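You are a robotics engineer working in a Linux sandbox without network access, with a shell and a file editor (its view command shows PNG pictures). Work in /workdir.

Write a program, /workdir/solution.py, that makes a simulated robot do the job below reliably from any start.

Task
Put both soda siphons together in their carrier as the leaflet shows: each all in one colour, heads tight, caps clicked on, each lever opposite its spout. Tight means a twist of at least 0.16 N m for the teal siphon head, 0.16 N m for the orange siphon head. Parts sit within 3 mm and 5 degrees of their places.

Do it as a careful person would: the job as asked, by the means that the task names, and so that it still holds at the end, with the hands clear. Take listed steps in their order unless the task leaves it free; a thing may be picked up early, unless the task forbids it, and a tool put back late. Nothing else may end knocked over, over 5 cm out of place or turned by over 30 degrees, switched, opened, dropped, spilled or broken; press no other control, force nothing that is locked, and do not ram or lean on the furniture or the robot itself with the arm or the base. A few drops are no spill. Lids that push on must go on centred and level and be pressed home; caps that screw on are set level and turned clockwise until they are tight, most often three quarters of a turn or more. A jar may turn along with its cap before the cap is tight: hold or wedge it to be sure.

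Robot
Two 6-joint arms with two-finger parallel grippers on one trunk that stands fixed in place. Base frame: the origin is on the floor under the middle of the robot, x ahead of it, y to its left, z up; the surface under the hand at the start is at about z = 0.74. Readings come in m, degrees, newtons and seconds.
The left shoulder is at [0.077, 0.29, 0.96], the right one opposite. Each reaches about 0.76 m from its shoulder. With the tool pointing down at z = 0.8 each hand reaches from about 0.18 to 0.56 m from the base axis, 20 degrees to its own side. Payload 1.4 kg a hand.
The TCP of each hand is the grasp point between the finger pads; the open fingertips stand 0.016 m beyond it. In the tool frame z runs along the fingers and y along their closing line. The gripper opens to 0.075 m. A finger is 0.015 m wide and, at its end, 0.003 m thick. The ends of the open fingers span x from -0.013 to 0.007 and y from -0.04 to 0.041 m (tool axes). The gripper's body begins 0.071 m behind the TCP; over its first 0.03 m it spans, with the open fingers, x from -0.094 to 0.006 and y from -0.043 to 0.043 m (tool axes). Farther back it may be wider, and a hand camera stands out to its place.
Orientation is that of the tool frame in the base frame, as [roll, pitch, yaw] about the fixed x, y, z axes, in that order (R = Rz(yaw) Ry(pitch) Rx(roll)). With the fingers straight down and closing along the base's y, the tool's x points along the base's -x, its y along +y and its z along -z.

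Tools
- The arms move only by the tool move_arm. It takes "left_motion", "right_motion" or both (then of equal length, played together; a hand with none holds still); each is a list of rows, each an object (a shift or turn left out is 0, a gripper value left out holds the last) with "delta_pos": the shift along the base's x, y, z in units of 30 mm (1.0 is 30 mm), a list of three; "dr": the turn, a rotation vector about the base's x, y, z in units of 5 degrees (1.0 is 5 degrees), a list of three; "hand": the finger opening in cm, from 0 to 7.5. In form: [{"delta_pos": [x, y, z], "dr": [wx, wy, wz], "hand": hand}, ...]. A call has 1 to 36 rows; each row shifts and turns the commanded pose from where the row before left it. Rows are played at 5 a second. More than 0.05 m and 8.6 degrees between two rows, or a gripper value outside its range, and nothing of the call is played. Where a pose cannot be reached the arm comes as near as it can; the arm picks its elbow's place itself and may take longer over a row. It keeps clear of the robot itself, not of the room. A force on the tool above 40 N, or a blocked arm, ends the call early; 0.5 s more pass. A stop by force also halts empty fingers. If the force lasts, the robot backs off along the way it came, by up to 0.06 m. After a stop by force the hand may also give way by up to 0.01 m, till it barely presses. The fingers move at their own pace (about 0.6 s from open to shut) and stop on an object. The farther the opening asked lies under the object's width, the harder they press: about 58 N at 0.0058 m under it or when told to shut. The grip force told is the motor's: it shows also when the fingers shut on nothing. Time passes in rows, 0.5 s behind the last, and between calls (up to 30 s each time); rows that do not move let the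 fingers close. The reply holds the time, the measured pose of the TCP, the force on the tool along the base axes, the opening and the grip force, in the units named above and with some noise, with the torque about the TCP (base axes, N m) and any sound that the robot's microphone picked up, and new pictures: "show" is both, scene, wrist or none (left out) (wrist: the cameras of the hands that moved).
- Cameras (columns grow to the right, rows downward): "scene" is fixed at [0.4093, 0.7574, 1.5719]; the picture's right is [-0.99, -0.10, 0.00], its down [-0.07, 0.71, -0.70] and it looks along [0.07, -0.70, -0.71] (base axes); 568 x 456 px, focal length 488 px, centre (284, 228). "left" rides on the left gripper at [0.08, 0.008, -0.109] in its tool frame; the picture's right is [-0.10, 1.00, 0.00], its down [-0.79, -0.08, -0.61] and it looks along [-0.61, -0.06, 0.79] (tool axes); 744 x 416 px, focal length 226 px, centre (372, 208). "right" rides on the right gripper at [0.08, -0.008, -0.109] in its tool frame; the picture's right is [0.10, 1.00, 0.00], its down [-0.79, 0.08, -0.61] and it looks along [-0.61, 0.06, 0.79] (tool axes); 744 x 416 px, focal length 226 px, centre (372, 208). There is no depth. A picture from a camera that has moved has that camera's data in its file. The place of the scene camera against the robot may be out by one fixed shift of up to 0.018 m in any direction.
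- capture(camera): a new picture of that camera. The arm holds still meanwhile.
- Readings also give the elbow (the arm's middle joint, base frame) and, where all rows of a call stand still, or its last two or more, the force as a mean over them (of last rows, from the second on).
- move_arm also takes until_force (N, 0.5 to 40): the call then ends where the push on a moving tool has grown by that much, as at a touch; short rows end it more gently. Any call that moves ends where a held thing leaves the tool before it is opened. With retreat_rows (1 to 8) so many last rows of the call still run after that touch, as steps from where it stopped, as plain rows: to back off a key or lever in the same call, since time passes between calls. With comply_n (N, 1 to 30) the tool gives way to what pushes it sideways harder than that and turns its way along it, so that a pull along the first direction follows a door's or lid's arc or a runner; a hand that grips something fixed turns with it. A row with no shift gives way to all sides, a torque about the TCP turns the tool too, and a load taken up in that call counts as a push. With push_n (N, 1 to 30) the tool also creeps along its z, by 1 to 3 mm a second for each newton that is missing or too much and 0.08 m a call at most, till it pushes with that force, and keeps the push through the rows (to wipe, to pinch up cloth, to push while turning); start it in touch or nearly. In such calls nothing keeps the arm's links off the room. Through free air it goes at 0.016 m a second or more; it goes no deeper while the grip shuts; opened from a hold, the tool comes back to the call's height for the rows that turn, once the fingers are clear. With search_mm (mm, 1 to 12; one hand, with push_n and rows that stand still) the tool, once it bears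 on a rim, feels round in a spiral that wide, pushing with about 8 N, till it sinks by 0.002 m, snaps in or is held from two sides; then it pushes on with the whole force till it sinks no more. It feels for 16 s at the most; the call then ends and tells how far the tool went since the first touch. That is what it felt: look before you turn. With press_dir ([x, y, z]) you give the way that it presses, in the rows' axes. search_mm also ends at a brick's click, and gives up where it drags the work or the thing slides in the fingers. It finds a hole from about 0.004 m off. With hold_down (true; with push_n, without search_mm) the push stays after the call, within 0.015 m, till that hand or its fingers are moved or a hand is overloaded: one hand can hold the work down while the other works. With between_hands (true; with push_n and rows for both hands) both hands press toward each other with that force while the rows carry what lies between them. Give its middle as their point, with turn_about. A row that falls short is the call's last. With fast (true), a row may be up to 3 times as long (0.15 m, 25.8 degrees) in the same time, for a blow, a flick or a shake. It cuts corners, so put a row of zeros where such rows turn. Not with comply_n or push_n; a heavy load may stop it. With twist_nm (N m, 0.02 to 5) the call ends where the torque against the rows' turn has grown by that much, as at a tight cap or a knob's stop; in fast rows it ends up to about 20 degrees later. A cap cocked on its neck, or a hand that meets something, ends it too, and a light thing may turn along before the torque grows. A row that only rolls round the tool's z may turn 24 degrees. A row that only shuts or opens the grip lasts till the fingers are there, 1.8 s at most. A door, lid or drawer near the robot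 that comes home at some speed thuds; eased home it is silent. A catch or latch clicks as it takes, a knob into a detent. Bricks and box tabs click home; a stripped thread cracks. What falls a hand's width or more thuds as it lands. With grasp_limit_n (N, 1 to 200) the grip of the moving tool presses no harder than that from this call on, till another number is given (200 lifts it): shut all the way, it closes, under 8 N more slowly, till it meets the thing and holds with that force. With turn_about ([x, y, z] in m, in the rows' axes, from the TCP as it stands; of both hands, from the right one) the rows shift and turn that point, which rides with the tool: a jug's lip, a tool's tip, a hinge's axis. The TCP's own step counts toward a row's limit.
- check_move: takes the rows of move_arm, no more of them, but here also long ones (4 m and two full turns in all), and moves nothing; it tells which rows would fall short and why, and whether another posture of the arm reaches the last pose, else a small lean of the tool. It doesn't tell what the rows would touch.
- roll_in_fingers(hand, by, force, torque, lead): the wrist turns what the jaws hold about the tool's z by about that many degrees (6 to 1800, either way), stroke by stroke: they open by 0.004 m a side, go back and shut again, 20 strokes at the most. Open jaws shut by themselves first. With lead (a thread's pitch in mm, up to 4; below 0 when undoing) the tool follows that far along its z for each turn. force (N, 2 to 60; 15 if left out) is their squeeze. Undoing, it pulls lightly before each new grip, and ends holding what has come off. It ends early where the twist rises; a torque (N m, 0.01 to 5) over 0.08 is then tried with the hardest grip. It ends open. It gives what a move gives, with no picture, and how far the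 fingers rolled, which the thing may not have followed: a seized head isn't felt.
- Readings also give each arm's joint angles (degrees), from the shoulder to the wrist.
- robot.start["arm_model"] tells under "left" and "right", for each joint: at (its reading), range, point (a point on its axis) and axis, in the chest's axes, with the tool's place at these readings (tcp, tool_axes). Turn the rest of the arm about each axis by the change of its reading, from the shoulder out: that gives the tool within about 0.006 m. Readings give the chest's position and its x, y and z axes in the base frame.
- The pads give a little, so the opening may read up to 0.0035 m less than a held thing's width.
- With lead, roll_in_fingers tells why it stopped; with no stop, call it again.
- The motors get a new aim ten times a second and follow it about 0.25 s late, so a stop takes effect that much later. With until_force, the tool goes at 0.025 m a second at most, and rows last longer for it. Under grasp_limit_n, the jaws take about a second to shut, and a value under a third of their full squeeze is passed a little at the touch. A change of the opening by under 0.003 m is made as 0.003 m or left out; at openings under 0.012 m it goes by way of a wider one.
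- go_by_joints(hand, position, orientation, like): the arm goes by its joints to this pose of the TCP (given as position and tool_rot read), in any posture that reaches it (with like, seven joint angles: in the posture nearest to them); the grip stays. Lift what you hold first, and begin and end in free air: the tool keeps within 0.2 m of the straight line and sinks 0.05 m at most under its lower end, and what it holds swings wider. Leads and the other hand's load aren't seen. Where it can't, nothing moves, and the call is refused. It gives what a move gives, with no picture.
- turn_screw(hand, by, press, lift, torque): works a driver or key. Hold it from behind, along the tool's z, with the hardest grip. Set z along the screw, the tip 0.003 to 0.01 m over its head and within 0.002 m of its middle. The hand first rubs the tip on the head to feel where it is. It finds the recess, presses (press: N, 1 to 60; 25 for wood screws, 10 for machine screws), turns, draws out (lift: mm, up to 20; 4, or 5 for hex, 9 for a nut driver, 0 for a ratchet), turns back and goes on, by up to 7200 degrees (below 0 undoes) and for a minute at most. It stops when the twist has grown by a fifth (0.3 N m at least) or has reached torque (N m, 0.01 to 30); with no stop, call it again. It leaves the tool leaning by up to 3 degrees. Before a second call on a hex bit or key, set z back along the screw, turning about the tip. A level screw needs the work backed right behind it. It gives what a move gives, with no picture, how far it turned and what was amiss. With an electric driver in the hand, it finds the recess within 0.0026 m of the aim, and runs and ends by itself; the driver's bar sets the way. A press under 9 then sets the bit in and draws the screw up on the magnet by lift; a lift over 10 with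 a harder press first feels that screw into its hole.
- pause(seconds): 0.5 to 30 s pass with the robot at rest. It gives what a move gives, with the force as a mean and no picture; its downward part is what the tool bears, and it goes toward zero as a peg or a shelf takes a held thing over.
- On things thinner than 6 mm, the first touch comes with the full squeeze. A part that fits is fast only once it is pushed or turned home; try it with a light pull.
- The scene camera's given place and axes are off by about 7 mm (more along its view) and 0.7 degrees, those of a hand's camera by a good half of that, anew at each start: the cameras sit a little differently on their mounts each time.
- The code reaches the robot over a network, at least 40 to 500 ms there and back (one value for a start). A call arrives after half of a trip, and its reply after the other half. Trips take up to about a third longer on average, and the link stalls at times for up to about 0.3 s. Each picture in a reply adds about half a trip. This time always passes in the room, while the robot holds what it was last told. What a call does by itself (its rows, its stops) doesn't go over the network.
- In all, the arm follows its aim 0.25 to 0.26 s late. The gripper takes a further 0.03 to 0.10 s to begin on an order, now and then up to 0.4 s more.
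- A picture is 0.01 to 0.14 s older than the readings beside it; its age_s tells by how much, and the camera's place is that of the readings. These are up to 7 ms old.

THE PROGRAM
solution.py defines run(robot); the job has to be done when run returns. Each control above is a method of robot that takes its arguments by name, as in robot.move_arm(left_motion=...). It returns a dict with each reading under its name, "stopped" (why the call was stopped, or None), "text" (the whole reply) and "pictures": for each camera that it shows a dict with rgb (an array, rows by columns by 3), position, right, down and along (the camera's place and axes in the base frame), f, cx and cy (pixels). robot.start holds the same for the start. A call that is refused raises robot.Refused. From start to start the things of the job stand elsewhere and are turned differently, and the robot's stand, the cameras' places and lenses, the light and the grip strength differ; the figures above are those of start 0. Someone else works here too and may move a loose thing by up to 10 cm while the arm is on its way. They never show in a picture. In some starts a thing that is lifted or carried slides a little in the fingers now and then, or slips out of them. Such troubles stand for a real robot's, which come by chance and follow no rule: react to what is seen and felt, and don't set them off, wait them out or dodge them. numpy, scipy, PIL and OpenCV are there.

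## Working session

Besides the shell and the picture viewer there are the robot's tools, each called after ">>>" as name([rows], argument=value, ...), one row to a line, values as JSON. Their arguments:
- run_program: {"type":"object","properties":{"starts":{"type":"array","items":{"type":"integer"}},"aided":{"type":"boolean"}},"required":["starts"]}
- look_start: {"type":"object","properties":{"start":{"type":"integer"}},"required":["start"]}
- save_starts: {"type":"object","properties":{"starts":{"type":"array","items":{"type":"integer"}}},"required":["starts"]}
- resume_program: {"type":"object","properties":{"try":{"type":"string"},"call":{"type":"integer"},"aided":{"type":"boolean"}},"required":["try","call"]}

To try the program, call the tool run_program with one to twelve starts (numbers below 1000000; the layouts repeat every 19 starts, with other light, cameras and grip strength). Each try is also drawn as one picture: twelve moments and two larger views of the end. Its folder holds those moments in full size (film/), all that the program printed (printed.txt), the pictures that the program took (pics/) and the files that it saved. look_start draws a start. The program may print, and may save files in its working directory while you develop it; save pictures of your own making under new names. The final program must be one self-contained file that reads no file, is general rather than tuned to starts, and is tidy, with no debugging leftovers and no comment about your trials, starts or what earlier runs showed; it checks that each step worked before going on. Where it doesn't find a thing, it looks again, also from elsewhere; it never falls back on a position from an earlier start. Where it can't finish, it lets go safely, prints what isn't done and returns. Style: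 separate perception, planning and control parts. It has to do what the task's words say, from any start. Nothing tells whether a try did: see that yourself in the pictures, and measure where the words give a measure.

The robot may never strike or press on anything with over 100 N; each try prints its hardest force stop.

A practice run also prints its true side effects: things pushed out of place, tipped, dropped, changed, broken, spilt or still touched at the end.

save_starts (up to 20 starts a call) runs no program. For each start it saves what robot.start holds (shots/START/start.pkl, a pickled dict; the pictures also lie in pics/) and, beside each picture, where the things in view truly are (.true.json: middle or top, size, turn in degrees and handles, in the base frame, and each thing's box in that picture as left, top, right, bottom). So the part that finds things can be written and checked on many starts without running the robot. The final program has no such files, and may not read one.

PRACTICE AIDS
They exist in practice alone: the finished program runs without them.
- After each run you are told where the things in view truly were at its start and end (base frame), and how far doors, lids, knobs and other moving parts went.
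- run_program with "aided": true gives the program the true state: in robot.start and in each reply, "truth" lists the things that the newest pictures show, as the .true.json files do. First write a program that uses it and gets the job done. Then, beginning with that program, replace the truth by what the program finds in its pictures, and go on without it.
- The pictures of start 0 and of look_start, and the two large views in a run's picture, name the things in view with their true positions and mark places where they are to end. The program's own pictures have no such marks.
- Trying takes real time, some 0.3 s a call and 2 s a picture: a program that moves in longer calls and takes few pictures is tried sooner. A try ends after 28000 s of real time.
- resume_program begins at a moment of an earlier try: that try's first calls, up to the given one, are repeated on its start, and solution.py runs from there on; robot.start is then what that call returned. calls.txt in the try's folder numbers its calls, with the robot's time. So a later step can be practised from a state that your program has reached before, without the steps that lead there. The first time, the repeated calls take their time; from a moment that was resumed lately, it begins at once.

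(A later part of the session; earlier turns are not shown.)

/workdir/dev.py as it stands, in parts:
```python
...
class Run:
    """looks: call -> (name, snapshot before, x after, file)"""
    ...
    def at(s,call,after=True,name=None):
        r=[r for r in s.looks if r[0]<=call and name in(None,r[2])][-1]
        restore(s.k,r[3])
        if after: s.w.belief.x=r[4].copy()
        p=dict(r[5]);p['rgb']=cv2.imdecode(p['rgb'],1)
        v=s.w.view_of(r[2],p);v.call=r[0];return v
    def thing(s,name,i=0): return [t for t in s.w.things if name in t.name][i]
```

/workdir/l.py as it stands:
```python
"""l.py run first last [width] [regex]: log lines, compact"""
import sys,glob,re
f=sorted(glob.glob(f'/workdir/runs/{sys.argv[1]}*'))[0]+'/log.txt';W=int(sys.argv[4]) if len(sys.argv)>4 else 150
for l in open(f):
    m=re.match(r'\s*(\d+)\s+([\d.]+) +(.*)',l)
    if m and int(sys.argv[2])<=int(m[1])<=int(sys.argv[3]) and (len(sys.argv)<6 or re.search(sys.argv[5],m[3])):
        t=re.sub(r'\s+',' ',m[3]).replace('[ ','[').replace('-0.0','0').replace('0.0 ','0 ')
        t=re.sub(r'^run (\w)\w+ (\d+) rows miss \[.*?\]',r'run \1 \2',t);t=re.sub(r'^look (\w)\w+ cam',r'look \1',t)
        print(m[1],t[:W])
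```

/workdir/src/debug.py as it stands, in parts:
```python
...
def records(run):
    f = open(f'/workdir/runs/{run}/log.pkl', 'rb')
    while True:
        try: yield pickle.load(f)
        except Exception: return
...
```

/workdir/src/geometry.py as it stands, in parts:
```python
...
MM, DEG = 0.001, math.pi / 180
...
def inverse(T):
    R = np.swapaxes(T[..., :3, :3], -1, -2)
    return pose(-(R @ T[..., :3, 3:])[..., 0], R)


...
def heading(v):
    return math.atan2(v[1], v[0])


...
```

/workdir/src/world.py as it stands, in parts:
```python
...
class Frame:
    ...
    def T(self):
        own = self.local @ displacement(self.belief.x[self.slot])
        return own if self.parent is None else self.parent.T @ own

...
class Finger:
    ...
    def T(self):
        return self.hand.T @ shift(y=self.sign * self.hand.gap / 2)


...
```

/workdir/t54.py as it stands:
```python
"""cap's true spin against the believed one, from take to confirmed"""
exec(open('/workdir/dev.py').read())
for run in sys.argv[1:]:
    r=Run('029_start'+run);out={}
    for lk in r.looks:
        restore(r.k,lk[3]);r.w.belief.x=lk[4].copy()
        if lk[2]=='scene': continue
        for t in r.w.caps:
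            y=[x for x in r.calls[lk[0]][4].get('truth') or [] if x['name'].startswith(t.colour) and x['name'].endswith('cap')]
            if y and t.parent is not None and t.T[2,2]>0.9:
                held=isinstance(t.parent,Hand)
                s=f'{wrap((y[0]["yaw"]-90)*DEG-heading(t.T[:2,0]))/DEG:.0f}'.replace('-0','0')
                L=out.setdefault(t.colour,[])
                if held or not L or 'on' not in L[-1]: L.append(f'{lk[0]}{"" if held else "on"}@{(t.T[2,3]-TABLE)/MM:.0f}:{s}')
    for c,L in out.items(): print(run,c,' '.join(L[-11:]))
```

```bash
cd /workdir && python3 l.py 029_start45 758 795 140 | grep -v 'look s'; python3 - <<'EOF'
exec(open('/workdir/dev.py').read())
r=Run('029_start45')
for lk in r.looks:
    if 757<lk[0]<800:
        v=r.at(lk[0]);t=r.thing('orange cap');h=r.w.hands['right'];y=[x for x in r.calls[lk[0]][4]['truth'] if x['name']=='orange lever cap']
        H=inverse(h.T)@t.T
        if y: print(lk[0],lk[2],y[0]['yaw'],y[0]['tilt'],y[0]['centre'],'believed',round(heading(t.T[:2,0])/DEG+90,1)%360-360,'in hand',H[:3,3]/MM,H[:3,2],h.gap)
EOF
python3 t54.py 38 39 44 45 46 51 52 54 56
```

```text
758 run r 19 [-0.1 1.4 -1.2 -0.3 0.4 0.3]
759 look r 0.8mm 0.05deg wcarrier:237/99 ocap:182/99^1.2
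759 trim 0 calls [-1.1 -1.2 0.2 0.4 -0.3 -0.1] -> [-1.1 -1.2 0.2 0.4 -0.3 -0.1] True
760 run r 4 [0.7 1.7 -0.8 -0.3 0.1 0.3]
761 look r 1.1mm 0.12deg wcarrier:231/99^1.3 ocap:199/98
762 trim 1 calls [-0.9 -0.9 -2.9 0.3 -0.1 0] -> [0.2 0 0.9 0.7 -0.5 -0.3] True
763 fingers (0, 25) 33.7
764 run r 5 [1.8 2.4 0.4 -0.1 0.1 0.1]
765 look r 0.8mm 0.16deg wcarrier:241/99^1.0 ocap:132/99
766 run r 32 [-1.3 0.5 4.9 0.2 -0.7 0.1]
767 look r 0.8mm 0.12deg wcarrier:156/99^1.0 tbottle:117/99^1.3 obottle:128/98 thead:157/96^1.0 ohead:238/99 tcap:178/96^1.1 ocap:134/99 bpin:84
767 watch left
767 watching False from [-354.9 534.11 150.31]
767 line_up right q [20. 39. 47. 64. -9. -17.]
768 run r 4 [-2.2 1.9 -1.8 0.2 0 0.3]
769 look r 0.2mm 0.07deg wcarrier:209/99 tbottle:178/87 obottle:125/99 thead:196/96 ohead:219/98 tcap:200/96 ocap:137/99
770 OFFSET [2.3 -1.6 19.2 -0.4 1.2 0.3] +- [0.5 0.2 0.3 0.3 0.6 0.1]
770 RESPUN orange head -0.2 now -91.2 True [('bottle', 113.0, 0.752), ('head', -91.0, 0.897), ('cap', -90.0, 0.963)]
777 trim 7 calls [2.3 -1.7 2.4 -0.3 1.2 -0.5] -> [1.1 0.4 2.9 -0.2 1.1 -0.2] True
778 run r 2 [0.1 0.4 4.7 0.1 -0.8 0.2]
778 enter 
782 trim 4 calls [0.2 -0.2 7.1 0.1 0.8 0.2] -> [0.2 0 -1.1 -0.3 0.2 0.5] True
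783 look r 0.4mm 0.01deg wcarrier:236/99 tbottle:184/87 obottle:150/98 thead:169/96 ohead:212/99 tcap:212/96 ocap:135/99
784 OFFSET [-0.2 0.2 12.1 0.1 0.6 0.5] +- [0.5 0.2 0.3 0.3 0.6 0.1]
787 entered [-0.3 0.1 5.0 0.4 0 0.5]
787 push_home 
788 fingers (0, 50) 33.2
789 TEXT ['heard: snap']
791 look r 0.5mm 0.15deg wcarrier:266/99^1.0 tbottle:164/87 obottle:142/99 thead:200/96 ohead:190/98 tcap:220/96 ocap:84/99
791 home [-1.7 -0.2 -0.4 0.2 0.8 0.4]
792 fingers (0.0492,) 49.1
793 run r 5 [-0.2 0.1 5.1 0.2 -0.8 0.0]
793 confirm 
793 shows_in orange cap in orange head
794 look r 1.1mm 0.10deg wcarrier:162/99 tbottle:159/98 obottle:113/98 thead:166/96 ohead:164/99 tcap:190/96 ocap:136/99
795 shows True
795 confirmed True [0 0 0.1 0.1 0 0.4] [([0.563, -0.14, 0.957], 0, -85.0, 0.943)]
795 STEP align_lever orange cap
759 right 29.0 0 [0.341, -0.035, 0.754] believed -332.0 in hand [27.31  1.05 54.36] [-0.5   0.01 -0.87] 0.0486
761 right 29.0 0 [0.341, -0.035, 0.754] believed -332.0 in hand [ 8.88  1.14 22.46] [-0.5   0.   -0.87] 0.0486
765 right 29.0 0 [0.343, -0.033, 0.795] believed -331.9 in hand [ 6.44 -0.01 19.27] [-0.49  0.   -0.87] 0.0337
767 right -90.0 1 [0.56, -0.139, 1.007] believed -90.60000000000002 in hand [ 6.44 -0.02 19.33] [-0.5   0.01 -0.87] 0.0337
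769 right -90.0 1 [0.56, -0.139, 0.977] believed -90.69999999999999 in hand [ 6.35  0.   19.54] [-0.48  0.   -0.88] 0.0337
770 scene -90.0 1 [0.56, -0.139, 0.977] believed -90.69999999999999 in hand [ 6.43  0.   19.43] [-0.48  0.   -0.88] 0.0337
783 right -85.0 0 [0.563, -0.14, 0.97] believed -90.69999999999999 in hand [ 6.39  0.03 19.62] [-0.47  0.   -0.88] 0.0333
784 scene -85.0 0 [0.563, -0.14, 0.97] believed -90.69999999999999 in hand [ 6.57  0.02 19.37] [-0.47  0.   -0.88] 0.0333
791 right -85.0 0 [0.564, -0.139, 0.957] believed -90.80000000000001 in hand [ 6.3   0.02 19.46] [-0.46  0.   -0.89] 0.0332
794 right -85.0 0 [0.563, -0.14, 0.957] believed -90.69999999999999 in hand [29.7  -0.47 58.12] [-0.49  0.   -0.87] 0.0491
795 scene -85.0 0 [0.563, -0.14, 0.957] believed -90.69999999999999 in hand [29.82 -0.48 57.87] [-0.49  0.   -0.87] 0.0491
796 scene -85.0 0 [0.563, -0.14, 0.957] believed -90.69999999999999 in hand [29.78 -0.47 57.95] [-0.48  0.   -0.88] 0.0491
798 right -85.0 0 [0.563, -0.14, 0.957] believed -90.69999999999999 in hand [40.55  4.25 78.5 ] [-0.55  0.   -0.83] 0.0491
38 teal 865@40:-1 868@38:0 870@5:0 892@39:-1 894@241:0 896@223:0 906@217:0 909@217:0 915@204:0 918on@204:0
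38 orange 934@38:0 937@42:0 939@5:0 964@38:-1 966@245:0 968@222:0 980@217:-1 991@204:0 994on@204:0
39 teal 664@41:0 690@39:0 692@255:-1 694@232:0 703@218:-1 706@218:-1 718@204:-1 721on@204:-1
39 orange 750@45:-2 752@254:-1 754@225:-1 771@219:-1 778@217:-2 790@204:-1 793on@204:-1
44 teal 821@38:2 824@247:2 826@226:2 841@217:2 847@215:1 863@217:2 879@220:2 895@216:3 903@203:2 906on@203:2
44 orange 994@218:5 1006@217:5 1019@248:5 1021@227:5 1026@218:5 1038@217:5 1051@250:5 1053@225:5 1058@217:5 1065@204:6 1068on@204:6
45 teal 697@39:0 700@247:1 702@224:1 711@216:0 714@217:0 722@204:0 725on@205:0
45 orange 745@41:0 748@42:0 750@4:0 765@42:1 767@253:1 769@223:1 783@216:6 791@204:6 794on@204:6
46 teal 742@38:1 744@46:0 746@7:0 767@37:0 769@247:0 771@223:0 776@217:0 780@216:0 789@204:0 792on@204:0
46 orange 816@36:-1 818@44:0 820@5:0 838@37:1 840@252:0 842@223:1 849@217:1 858@204:1 861on@204:1
51 teal 743@37:-3 746@244:-2 750@249:-2 751@249:-2 752@249:-2 754@220:-2 765@216:-2 772@204:-2 775on@203:-2
51 orange 791@40:0 794@45:0 796@6:0 812@38:0 814@249:0 816@225:0 822@217:0 831@203:0 834on@204:0
52 teal 725@39:1 727@243:1 729@219:0 741@218:0 746@217:1 755@204:1 758on@204:1
52 orange 808@39:1 810@243:1 812@221:1 822@216:1 827@216:1 834@204:1 837on@204:1
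54 teal 747@38:0 749@39:1 751@7:0 768@40:0 770@248:0 772@223:0 781@217:0 784@217:0 793@204:0 796on@204:0
54 orange 846@40:0 851@50:-1 853@18:0 875@38:1 877@253:0 879@219:1 897@216:0 901@217:0 910@204:0 913on@204:0
56 teal 711@40:0 714@44:0 716@6:0 732@40:-1 734@247:-1 736@228:-1 743@218:-1 747@217:-1 758@204:-1 761on@204:-1
56 orange 778@42:-3 780@248:-3 782@227:-3 788@218:-3 798@204:-3 801on@204:-3
```

```bash
cd /workdir && python3 - <<'EOF'
exec(open('/workdir/dev.py').read())
for run in sorted(glob.glob('runs/029*')):
    run=run[5:];out=[];last={};step='';
    for r in records(run):
        if r[1]=='step': step=r[2]
        if r[1]=='call' and 'cap' in step and 'fit' in step:
            for s in('left','right'):
                g=r[4].get(s+'_finger_gap');f=r[4].get(s+'_finger_force')
                if g is None: continue
                if 0.03<g<0.036 and f>5:
                    if abs(last.get(s,0)-g)>0.00015: out.append(f'{"| " if not last.get(s) else ""}{r[0]}:{g*1000:.1f}/{f:.0f}');last[s]=g
                else: last[s]=0
    print(run[-2:],' '.join(out[:30]))
EOF
```

```text
38 | 863:32.9/23 | 890:32.5/24 | 932:33.8/22 940:33.5/21 | 962:33.5/21 989:33.2/45
39 | 662:33.6/24 | 688:33.6/21 715:33.3/45 | 748:33.6/21 787:33.3/46
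41 
44 | 819:33.6/21 900:33.4/53 901:33.1/53 | 976:33.6/21 978:33.4/26 1062:33.1/54
45 | 695:32.8/24 719:32.6/46 | 743:32.6/22 | 763:33.7/21 778:33.5/21 780:33.3/24
46 | 740:32.6/22 | 765:32.6/24 | 814:33.6/22 | 836:33.6/21 855:33.3/45
47 
49 | 676:33.5/26 | 696:32.8/22 723:32.4/52 | 751:32.8/21 | 774:33.5/27 | 798:32.8/22 | 821:32.8/20 | 860:32.8/21 | 882:32.8/21 | 902:32.8/21 | 921:32.8/21 | 942:32.8/21 | 964:32.8/21 | 985:32.8/21 | 1008:33.5/27 | 1032:32.8/22 | 1052:32.8/21 | 1073:32.8/21 | 1093:32.8/21 | 1113:32.8/21 | 1134:32.8/21 | 1154:32.8/21 | 1176:33.5/20 | 1197:32.8/21 | 1221:32.8/20 | 1241:32.8/21 | 1263:32.8/21 | 1284:32.8/21 | 1303:32.8/21 | 1328:32.8/21
51 | 741:33.6/22 769:33.3/44 | 789:32.9/23 | 810:32.7/20 828:32.5/44
52 | 723:33.7/23 752:33.5/47 753:33.3/46 | 806:32.9/21 831:32.6/46
54 | 745:32.7/24 | 766:32.7/24 | 844:32.7/25 | 873:33.5/21 907:33.2/47
56 | 709:33.8/25 | 730:32.9/25 755:32.7/50 | 776:32.9/22 795:32.7/50
```

```bash
cd /workdir && ls && wc -l src/*.py && cat build.py && cat dev.json
```

```text
__pycache__
a.txt
b.txt
build.py
dev.json
dev.py
e1.py
e10.py
e11.py
e12.py
e2.py
e3.py
e4.py
e5.py
e6.py
e7.py
e8.py
e9.py
ed1.py
ed10.py
ed11.py
ed12.py
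ed13.py
ed14.py
ed2.py
ed3.py
ed4.py
ed5.py
ed6.py
ed7.py
ed8.py
ed9.py
fitshape.py
g.py
l.py
log.pkl
log.txt
mont.py
old
pics
ps.log
pulses.pkl
refit.py
reg.py
runs
shots
solution.py
src
start0
sub.py
t1.py
t10.py
t11.py
t12.py
t13.py
t14.py
t15.py
t16.py
t17.py
t18.py
t19.py
t2.py
t20.py
t21.py
t22.py
t23.py
t24.py
t25.py
t26.py
t27.py
t28.py
t29.py
t3.py
t30.py
t31.py
t32.py
t33.py
t34.py
t35.py
t36.py
t37.py
t38.py
t39.py
t4.py
t40.py
t41.py
t42.py
t43.py
t44.py
t45.py
t46.py
t47.py
t48.py
t49.py
t5.py
t50.py
t51.py
t52.py
t53.py
t54.py
t55.py
t56.py
t57.py
t58.py
t59.py
t6.py
t60.py
t61.py
t62.py
t63.py
t7.py
t8.py
t9.py
v
v.py
views0.pkl
   204 src/control.py
   182 src/debug.py
   192 src/find.py
   185 src/geometry.py
   673 src/job.py
    69 src/parts.py
   438 src/plan.py
   139 src/shapes.py
   190 src/view.py
   447 src/world.py
  2719 total
import sys,json
N='geometry shapes parts view world find plan control job'.split()
final=sys.argv[1:]==['final']
if not final:
    N.append('debug');json.dump({a.split('=')[0]:a.split('=')[1] for a in sys.argv[1:]},open('/workdir/dev.json','w'))
open('/workdir/solution.py','w').write('\n\n'.join(open(f'/workdir/src/{n}.py').read() for n in N))
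{"setbacks": "10", "drop": "38:seal,39:cap,44:pin,45:head,47:tube", "spin": "39:cap,49:cap"}
```

```bash
cd /workdir && cat src/job.py | sed -n 1,520p
```

```text
# ======================================================================================
# Control: moving through free air and looking about
# ======================================================================================

# Tool poses of the left hand that overlook the table from a safe height: x, y, bearing, tilt, roll.
LOOKOUTS = [(0.35, 0.25, -10, 6, 70), (0.37, 0.12, -30, 8, -15), (0.48, 0.14, -10, 30, 10), (0.48, 0.4, -5, 30, -20), (0.34, 0.35, 15, 6, -60)]


class Scout:
    """Both arms and all cameras, working on the estimate of the world."""

    def __init__(self, robot):
        self.robot, self.world = robot, World(robot.start)
        self.arms = {hand: Arm(robot, self.world, hand) for hand in self.world.hands.values()}
        self.chance = np.random.default_rng(0)

    def go(self, hand, goal, gap=None):
        """Takes a hand to a posture if there is a free way."""
        route = find_route(self.world, hand, goal, max(hand.gap, gap or 0))
        if route is not None and (gap is not None or span(hand.reading, goal) > 0.02):
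            self.arms[hand].follow_route(route, gap)
        return route is not None

    def park(self, hand):
        return self.go(hand, parking_posture(self.world, hand))

    def travel(self, hand, postures, gap=None):
        """Takes a hand to the first of these postures; the other hand makes way for all of them."""
        other, widest = self.world.other(hand), max(hand.gap, gap or 0)
        if not np.isfinite(postures).all():
            return False
        crowded = min(clearance(hand, postures, widest, other.bodies()) - clearance(hand, postures, widest, [])) < -0.01
        return not crowded and self.go(hand, postures[0], gap) or self.park(other) and self.go(hand, postures[0], gap)

    def watch(self, hand, points, **wishes):
        """Takes a hand's camera to where it sees the points."""
        goal = find_viewpoint(self.world, hand, points, **wishes)
        return goal is not None and self.go(hand, goal)

    def look(self, name, with_fingers=False):
        picture = self.robot.capture(camera=name)['pictures'][name]
        return self.world.take_in(self.world.view_of(name, picture), with_fingers)

    def find(self, things, views, near=None):
        """Seeks in so many of the latest views those of the things that are unknown or were missed.

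        Returns the points where one of them may be, though the views don't settle it.
        """
        world = self.world
        finder, new, hints = Finder(world, world.views[-views:]), [], []
        for thing in [thing for thing in things if thing.missed or not thing.found]:
            hints += finder.find(thing, near)
            new += [thing] * thing.found
        for tube in world.tubes:
            if world.stand in new and not tube.found and not tube.upset:
                tube.reset(world.stand.T @ tube.berths[0][1], six((0.3 * MM, 0.3 * MM, 0), (DEG, DEG, 0)), Thing.SNUG, world.stand)
        for rider in [thing for thing in world.known() if any(support in new for support in thing.supports())]:
            rider.missed = False
        for view in finder.views if new else []:
            world.fit(view, new)
        return hints

    def tour(self, hand, wanted, scatter=0.0):
        """Looks over the hand's half of the table, seeking the wanted things in each picture."""
        sign = 1 if hand.side == 'left' else -1
        for k, lookout in enumerate(LOOKOUTS):
            x, y, bearing, tilt, roll = self.chance.normal(lookout, scatter * np.array([0.03, 0.06, 15, 6, 15]))
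            goal = hand.readings_for(tool_pose((x, sign * y, 0.99 + 0.03 * scatter), sign * bearing * DEG, tilt * DEG, sign * roll * DEG))
            if (np.isfinite(strain(goal)) and clearance(hand, goal[None], 0.075, obstacles_for(self.world, hand))[0] > 0.015
                    and self.travel(hand, goal[None], (0.075, 0.03)[k % 2])):
                self.look(hand.side, with_fingers=not scatter)
                for hint in self.find(wanted, 3)[:scatter > 0]:
                    self.glance(hint, nearest=0.22, least_drop=40 * DEG)
                    self.find(wanted, 2)
                if not scatter:
                    self.world.table_edge = Finder(self.world, self.world.views).table_edge() or self.world.table_edge
                elif all(thing.found for thing in wanted):
                    return
        self.park(hand)

    def survey(self):
        """Finds the big things first and learns the arms' errors from them, then finds the small ones."""
        world = self.world
        big = [world.carrier, *world.bottles, world.stand]
        for name in ('scene', *world.hands):
            self.look(name, with_fingers=True)
            world.table_edge = Finder(world, world.views).table_edge() or world.table_edge
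            self.find(big, 3)
        for hand in self.arms:
            self.tour(hand, big)
        self.look('scene')
        self.find(big, World.MEMORY)
        world.go_over()
        world.leaflet.reset(Finder(world, world.views).leaflet_pose(), np.zeros(6), Thing.SLIDES)
        wanted = [thing for thing in world.things if thing.kind != 'tube']
        self.find(wanted, World.MEMORY)
        for hand in self.arms:
            if not all(thing.found for thing in wanted):
                self.tour(hand, wanted, scatter=1.0)

    def empty_hands(self, point):
        """The hands that hold nothing, the one whose arm stands nearer to a point first."""
        return sorted((hand for hand in self.arms if self.world.load_of(hand) is None), key=lambda hand: norm(point - hand.foot.T[:3, 3]))

    def glance(self, point, **wishes):
        """Looks at a point from somewhere new, with an empty hand's camera if one can get there."""
        for hand in self.empty_hands(point):
            if self.watch(hand, np.array([point]), chance=self.chance, **wishes):
                return self.look(hand.side)
        return self.look('scene')

    def check_spin(self, thing, views):
        """Turns a head or cap to where its spout or lever shows in the latest views, but for those that see it from its side.

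        Returns whether they show it clearly.
        """
        telling = [view for view in self.world.views[-views:] if abs(unit(view.camera.T[:3, 3] - thing.middle) @ thing.T[:3, 1]) < 0.75]
        error, clear = Finder(self.world, telling).spin_error(thing)
        thing.put(thing.T @ turn('z', error), thing.parent)
        return clear

    def read_spin(self, thing):
        self.look('scene')
        for views in (2, 3, 4):
            self.glance(carry(thing.T, thing.shape.solids[-1].skin.mean(0)), least_drop=50 * DEG)
            if self.check_spin(thing, views):
                break

    def shows_in(self, part, support, seat, cameras):
        """Whether a part can be seen at about a seat in its support."""
        top = carry(seat, part.shape.skin.max(0) * UP)
        part.reset(seat, np.zeros(6), Thing.SNUG, support)
        part.loosen(six((0.7 * MM, 0.7 * MM, 1.5 * MM), DEG), pose(top))
        sightings = [self.look(name).get(part) for name in cameras]
        for _ in range(2):
            if not any(sighting and sighting.proves for sighting in sightings):
                sightings.append(self.glance(top).get(part))
        part.missed = not any(sighting and sighting.proves for sighting in sightings)
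        return not part.missed

    def search(self, thing):
        """Seeks a thing that is unknown or was missed: in the holes nearby, around its last place, then all over the table."""
        world, last, hints = self.world, thing.middle, []
        for support, place in [(thing.parent, inverse(thing.parent.T) @ thing.T)] if thing.supports() else thing.berths:
            if support in world.known() and norm((support.T @ place)[:2, 3] - last[:2]) < 0.06:
                if self.shows_in(thing, support, support.T @ place, ()):
                    return None if thing.kind in ROUND else self.read_spin(thing)
                thing.lose()
        for name in ('scene', *world.hands):
            self.look(name)
        for looks in range(3, 8) if thing.found or thing.upset else ():
            if looks > 3:
                self.glance(hints[0] if hints and looks % 2 else last, nearest=0.25, least_drop=40 * DEG)
            hints = self.find([thing], looks, near=(last, 0.14 + 0.04 * (looks - 3)))
            if thing.found:
                break
            thing.upset = True
        for hand in self.empty_hands(last) * 2:
            if not thing.found:
                self.tour(hand, [thing], scatter=1.0)
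        if not thing.found:
            raise Setback(f'the {thing.name} is nowhere to be seen')
        thing.upset = True

    def review(self, things):
        """Searches for those of the things that are in doubt, each after what it stands on."""
        for thing in things:
            for each in (*thing.supports()[::-1], thing):
                if (each.missed or not each.found) and each.parent not in self.arms:
                    self.search(each)


# ======================================================================================
# Control: taking things and putting them down
# ======================================================================================

# For each kind of part: the grip's force in N, how much that may squash it, and how high it is lifted.
HANDLING = {'bottle': (40, 5 * MM, 0.063), 'seal': (1.5, 9 * MM, 0.04), 'tube': (20, 5 * MM, 0.075),
            'head': (40, 5 * MM, 0.045), 'pin': (25, 5 * MM, 0.04), 'cap': (25, 5 * MM, 0.04)}


class Handler(Scout):
    """Moves loose parts."""

    def hover(self, hand, tool, rise, gap=None):
        """Takes a hand to straight above a pose."""
        self.arms[hand].reset_command()
        if not self.travel(hand, hand.readings_for(shift(z=[rise, 0]) @ tool), gap):
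            raise Setback(f'the {hand.name} finds no free way')
        self.arms[hand].clear_height = tool[2, 3] + rise

    def rise(self, hand):
        """Lifts a hand straight up from among the things, as far as it reaches. An empty finger that snags is drawn back first."""
        arm = self.arms[hand]
        heights = np.linspace(arm.clear_height - hand.T[2, 3], 0, 12)
        reached = np.isfinite(strain(hand.readings_for(shift(z=heights) @ hand.T), DEG))
        if reached.any() and heights[reached][0] > 5 * MM:
            low, high = hand.T, shift(z=heights[reached][0]) @ hand.T
            arm.glide(high)
            if high[2, 3] - hand.T[2, 3] > 0.014 and not arm.shut:
                for tool in (shift(z=3 * MM) @ low, shift(z=3 * MM) @ low @ shift(z=-0.035), high @ shift(z=-0.035)):
                    arm.glide(tool)

    def check_sight(self, hand, *things):
        """Looks with a hand's camera, and makes sure that the things are still where they are believed."""
        self.arms[hand].check_grip()
        for load in self.world.loads():
            load.shake(3 if load.missed else 0.3)
        self.look(hand.side)
        for thing in things:
            if thing.missed:
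                raise Setback(f"the {thing.name} isn't where it was")

    def approach(self, part, leg):
        """Brings the fingers to a part. Returns False if it turns out to lie too far from where the leg was planned."""
        hand, arm = leg.hand, self.arms[leg.hand]
        grasp = inverse(part.T) @ leg.tool
        self.hover(hand, leg.tool, leg.rise, leg.gap)
        for thing in (part, *part.supports()):
            thing.shake()
        self.check_sight(hand, part, *part.supports())
        if (abs(mismatch(leg.tool, part.T @ grasp)) > six(0.01, 8 * DEG)).any():
            return False
        arm.trim(shift(z=leg.rise) @ part.T @ grasp, six((3 * MM, 3 * MM, 12 * MM), 4 * DEG), pulses=5)
        arm.glide(shift(z=4 * MM) @ part.T @ grasp)
        self.check_sight(hand)
        arm.trim(part.T @ grasp, six(MM, 2 * DEG))
        return True

    def take(self, part, leg):
        """Gets hold of a part and lifts it. The fingers centre it, and in a proper grasp they square it up."""
        if not self.approach(part, leg):
            return
        hand, (force, squash, _) = leg.hand, HANDLING[part.kind]
        self.arms[hand].fingers(0, force)
        if hand.gap < 2 * MM or not (leg.makeshift or -squash < hand.gap - leg.width < 2 * MM):
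            part.shake(4)
            raise Setback(f'the fingers missed the {part.name}')
        held = inverse(hand.T) @ part.T
        if leg.makeshift:
            held = shift(y=-(held @ leg.grasp)[1, 3]) @ held
        else:
            nearest = held[:3, 3] - (held[:3, 3] @ held[:3, 2]) * held[:3, 2]
            squaring = np.cross(held[:3, 2], held[:3, 2] * (1, 0, 1))
            held = shift(y=-nearest[1]) @ about(nearest, displacement(six(0, squaring))) @ held
        part.reset(hand.T @ held, np.zeros(6), Thing.IN_GRIP, hand)
        part.shake(3 if leg.makeshift else 1)
        self.rise(hand)
        self.check_sight(hand, part)

    def release(self, hand, part, support, play):
        part.attach(support, play)
        self.arms[hand].fingers(hand.gap + OPENING)

    def set_down(self, part, leg):
        """Puts a held part on the table; one that has shifted out of sight is let go a little higher."""
        hand, arm = leg.hand, self.arms[leg.hand]
        self.hover(hand, leg.tool, leg.rise)
        self.check_sight(hand)
        arm.glide(shift(z=7 * MM) @ leg.place @ inverse(part.T) @ hand.T, free=not part.missed)
        self.check_sight(hand)
        if not part.missed:
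            arm.trim(shift(z=MM) @ leg.place @ inverse(part.T) @ hand.T, six((5 * MM, 5 * MM, 1.2 * MM), (1.5 * DEG, 1.5 * DEG, 4 * DEG)), part.middle)
        drop = carry(leg.place, part.shape.solids[0].skin)[:, 2].min() - TABLE
        landing = pose((part.middle - carry(leg.place, part.shape.middle)) * (1, 1, 0) - drop * UP) @ leg.place
        self.release(hand, part, None, Thing.SLIDES)
        part.reset(landing, 2 * Thing.SLIDES + (abs(landing[2, 2]) < 0.5) * six(0.2 * MM, DEG), Thing.SLIDES)
        part.upset = True
        self.rise(hand)
        self.check_sight(hand, part)

    def put_aside(self, part):
        """Sets a held part down on a free spot of the table."""
        tables = table_poses(self.world, part)
        for drop in (0, 0.008, 0.02) if tables else ():
            leg = Transfer(self.world, part, shift(z=drop) @ np.concatenate(tables), (0, 0.045)).best_leg()
            if leg is not None:
                return self.set_down(part, leg)
        raise Setback(f'there is nowhere to put the {part.name} down')

    def fetch(self, part):
        """Moves a part that lies awkwardly on the table to a better place, by whatever hold can be had."""
        leg = any_take(self.world, part)
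        if leg is None:
            part.missed = True
            raise Setback(f'no hand can get at the {part.name}')
        self.take(part, leg)
        if part.parent in self.arms:
            self.put_aside(part)

    def bring(self, part, goals, rises):
        """Gets hold of a part so that it can go to one of the goals, and hovers with it over that one."""
        for _ in range(9):
            if part.kind == 'cap' and part.parent not in self.arms and abs(part.T[2, 2]) > 0.5:
                self.read_spin(part)
            leg = next_leg(self.world, part, goals(), rises())
            if leg is None and part.parent is None:
                self.fetch(part)
            elif leg is None:
                break
            elif part.parent not in self.arms:
                self.take(part, leg)
            elif leg.at_goal:
                self.hover(leg.hand, leg.tool, leg.rise)
                return leg.hand
            else:
                self.set_down(part, leg)
        raise Setback(f'there is no way to bring the {part.name} to its place')

    def recover(self):
        """After a setback, makes sure of what the hands still hold, and lifts them from among the things."""
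        next(iter(self.arms.values())).wait(1.5)
        for hand, arm in self.arms.items():
            with contextlib.suppress(Setback):
                arm.check_grip()
            if arm.shut and self.world.load_of(hand) is None:
                arm.fingers(max(arm.opening, hand.gap + 0.008))
            with contextlib.suppress(Setback):
                self.rise(hand)


# ======================================================================================
# The job: fitting a part to its base
# ======================================================================================

class Joint:
    """How a part sits on its base: where, how deep in, how high above that it is clear, and how nearly it must be aimed."""

    def __init__(self, part, base, place, depth, rise, aim):
        self.part, self.base, self.place = part, base, place
        self.depth, self.rise, self.aim = depth * MM, rise * MM, aim * MM
        self.confirmed, self.clicked, self.tries = False, False, 0
        part.berths.append((base, place))

    def made(self):
        return self.confirmed and self.part.found and self.part.parent is self.base and not self.part.missed

    def goals(self):
        return self.base.T @ self.place @ turn('z', SPINS[:1 if self.part.kind == 'cap' else None])

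    def rises(self):
        """How high the part must be lifted from where it is, and from how high it comes down on its base."""
        return self.rise if self.part.parent is self.base else HANDLING[self.part.kind][2], self.rise

    def seat(self, height=0.0):
        """The part's pose at a height above its home; all but caps may keep the turn that they have."""
        T = self.base.T @ self.place
        spin = 0 if self.part.kind == 'cap' else heading((inverse(T) @ self.part.T)[:2, 0])
        return T @ turn('z', spin) @ shift(z=height)

    def tool(self, height):
        """The pose of the hand that holds the part there."""
        return self.seat(height) @ inverse(self.part.T) @ self.part.parent.T

    def offset(self):
        """Where the part is, seen from its seat."""
        return mismatch(np.eye(4), inverse(self.seat()) @ self.part.T)


class Fitter(Handler):
    """Fits parts together."""

    def call_observer(self, hand, joint):
        """Brings the other hand's camera to see the joint from the side, and a cap's lever from above. Returns the camera's name."""
        other, seated, part = self.world.other(hand), hand.readings_for(joint.tool(0)), joint.part
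        points, drop = carry(joint.seat(), np.outer([0.004, 0.008, 0.012], UP) + joint.depth * UP), 0
        if part.kind == 'cap':
            points, drop = carry(part.T, np.insert(LEVER[1:], 1, 0, axis=1) * MM), 50 * DEG
        watched = self.watch(other, points, across=unit((points[0] - hand.camera.T[:3, 3]) * (1, 1, 0)), least_drop=drop,
                             also_clear=hand.bodies(seated) if np.isfinite(seated).all() else (),
                             chance=self.chance if joint.tries > 1 else None)
        return other.side if watched else 'scene'

    def look_at_joint(self, hand, joint, observer):
        self.check_sight(hand, joint.part, joint.base)
        self.look(observer)
        if joint.part.missed and observer != 'scene':
            raise Setback(f'the {joint.part.name} has shifted in the fingers')
        if joint.part.kind == 'cap':
            self.check_spin(joint.base, 5)
            self.check_spin(joint.part, 2)

    def line_up(self, hand, joint, observer):
        """Holds the part square to its base, a little above the hole."""
        arm, height = self.arms[hand], joint.depth + 0.012
        arm.glide(joint.tool(height))
        for _ in range(2):
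            self.look_at_joint(hand, joint, observer)
            turned = abs(joint.offset()[3:]).max()
            arm.trim(joint.tool(height), six((2 * MM, 2 * MM, 4 * MM), 1.2 * DEG), joint.part.T[:3, 3], pulses=8)
            if turned < 5 * DEG:
                break
        arm.glide(joint.tool(joint.depth + 0.006), step=0.004)

    def enter(self, hand, joint, observer):
        """Aims the part at its hole along the arc that the shoulder alone will give, then lowers it along that arc."""
        arm, part = self.arms[hand], joint.part
        tolerance = six((joint.aim, joint.aim, 1.5 * MM), (2.2 * DEG, 2.2 * DEG, 1.3 * DEG if part.kind == 'cap' else 5 * DEG))
        for looks in range(6):
            arc = joint_twists(hand.frames(hand.reading), joint.seat(joint.depth)[:3, 3])[:3, 1]
            start, axes = pose(-unit(arc) * 3.5 * MM) @ joint.tool(joint.depth), along(np.zeros(3), arc)[:3, :3]
            if looks and abs(arm.error(start, part.T[:3, 3], tolerance, axes)[0]).max() < 1.2 + 0.2 * looks:
                break
            arm.trim(start, tolerance, part.T[:3, 3], axes, pulses=14)
            self.look_at_joint(hand, joint, observer)
        kicks = arm.kicks
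        for _ in range(8):
            left = joint.offset()[2] - (joint.depth - 0.005)
            if left < 0.7 * MM:
                break
            arm.pulse(np.eye(6)[1] * min(left, 0.003) / norm(arc))
        arm.kicks = kicks  # kicks that met the base teach nothing about the joints
        if joint.depth > 0.015 or part.kind == 'cap':
            self.look_at_joint(hand, joint, observer)
        if joint.offset()[2] > joint.depth - (0.8 if part.kind == 'seal' else 2.5) * MM:
            raise Setback(f"the {part.name} doesn't go in")
        if abs(joint.offset()[5]) > 2.8 * DEG and part.kind == 'cap':
            raise Setback(f"the {part.name}'s lever isn't opposite the spout yet")

    def push_home(self, hand, joint):
        """Lowers a part that has entered, and presses it where it needs that."""
        arm, kind = self.arms[hand], joint.part.kind
        if kind == 'cap':
            arm.fingers(0, 50)
            arm.heard = ''
            for force in (18, 22, 26):
                if 'snap' not in arm.heard:
                    arm.press(force)
            joint.clicked = 'snap' in arm.heard
        elif kind == 'head':
            arm.press(5)
        else:
            for _ in range(2):
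                if joint.offset()[2] > 2.5 * MM:
                    arm.glide(joint.tool(0), step=0.004 + 0.03 * joint.offset()[2], free=False)
        self.check_sight(hand, joint.part)
        if joint.offset()[2] > 6.5 * MM:
            raise Setback(f'the {joint.part.name} stops short of its seat')

    def confirm(self, joint, cameras):
        """Looks whether a part that is no longer held sits in its seat."""
        part, kind = joint.part, joint.part.kind
        top, seat = part.shape.skin.max(0) * UP, joint.seat()
        if self.shows_in(part, joint.base, seat @ turn('z', joint.offset()[5]), cameras):
            aside, height = norm((carry(part.T, top) - carry(joint.seat(), top))[:2]), joint.offset()[2]
            allowed = {'bottle': 5, 'cap': 1.5 if joint.clicked else 0.8}.get(kind, 2.5) * MM
            joint.confirmed = aside < 3 * MM and height < allowed
        if joint.confirmed:
            play = 1.0 if kind in ('bottle', 'head') else 0.3
            part.expect(joint.seat(), six((play * MM, play * MM, (1.3 if kind == 'head' else 0.3) * MM), (play * DEG, play * DEG, 1)), joint.base)
        return joint.confirmed

    def fit(self, joint):
        """Brings a part to its base and puts it home."""
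        part = joint.part
        joint.tries, joint.confirmed = joint.tries + 1, False
        self.review([joint.base, part])
        if part.parent is joint.base and self.confirm(joint, ()):
            return
        for load in self.world.loads():
            if load is not part or joint.tries % 3 == 0:
                self.put_aside(load)
        self.review([part])
        hand = self.bring(part, joint.goals, joint.rises)
        for thing in (joint.base, *joint.base.supports()):
            thing.shake()
        self.check_sight(hand, part, joint.base, *joint.base.supports())
        observer = self.call_observer(hand, joint)
        self.line_up(hand, joint, observer)
        self.enter(hand, joint, observer)
        self.push_home(hand, joint)
        self.release(hand, part, joint.base, Thing.LOOSE)
        self.arms[hand].clear_height = hand.T[2, 3] + 0.04
        self.rise(hand)
        if not self.confirm(joint, [hand.side, observer]):
            raise Setback(f"the {part.name} doesn't sit in its place")
        if part.kind == 'cap' and self.check_spin(part, 2) and abs(joint.offset()[5]) > 5 * DEG:
            print(f"Not done: the {part.name} has locked with its lever not quite opposite the spout")


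# ======================================================================================
# The job: screwing a head on
# ======================================================================================

class Thread:
    """A head on its bottle, and what is known of the turning so far."""
    PITCH, FOOT, SEAT = 0.003, 0.154, 0.145

    def __init__(self, joint):
        self.joint, self.head, self.bottle = joint, joint.part, joint.base
        self.turned, self.free_torques, self.hard_strokes, self.hard_turn = 0.0, [], 0, 0.0
        self.faced = False

    def height(self):
        return (inverse(self.bottle.T) @ self.head.T)[2, 3]

    def tight(self):
        """The head is down on its seat, and has gone on resisting while the bottle was pressed into its pocket."""
        return self.hard_strokes >= 2 or self.hard_turn > 500 * DEG

    def advance(self, angle):
        """Moves the head's estimate by a clockwise turn."""
        sink = np.clip(self.PITCH * angle / (2 * math.pi), 0, max(self.height() - self.SEAT, 0))
        self.head.put(self.head.T @ turn('z', -angle) @ shift(z=-sink), self.bottle)
        self.head.loosen(six((0.2 * MM, 0.2 * MM, 0.1 * MM + 0.6 * sink), 0.3 * DEG), self.head.T)
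        self.bottle.loosen(six((0.7 * MM, 0.7 * MM, 0), (0.2 * DEG, 0.2 * DEG, 0)), self.bottle.T)
        self.bottle.parent.shake()
        self.turned += angle


class Assembler(Fitter):
    """Takes the leaflet's steps in their order."""
    TRIES = 8

    def swing_to(self, sweep, bearing):
        """Takes the open fingers around the head to a bearing, and shuts them on it."""
        hand, arm, head = sweep.hand, self.arms[sweep.hand], sweep.head
        now = sweep.bearing()
        if norm(hand.T[:3, 3] - sweep.tool(now)[:3, 3]) > 0.012 or not sweep.last - 0.2 < now < sweep.first + 0.2:
            self.hover(hand, sweep.tool(bearing), 0.035, Sweep.OPEN + 0.01)
```

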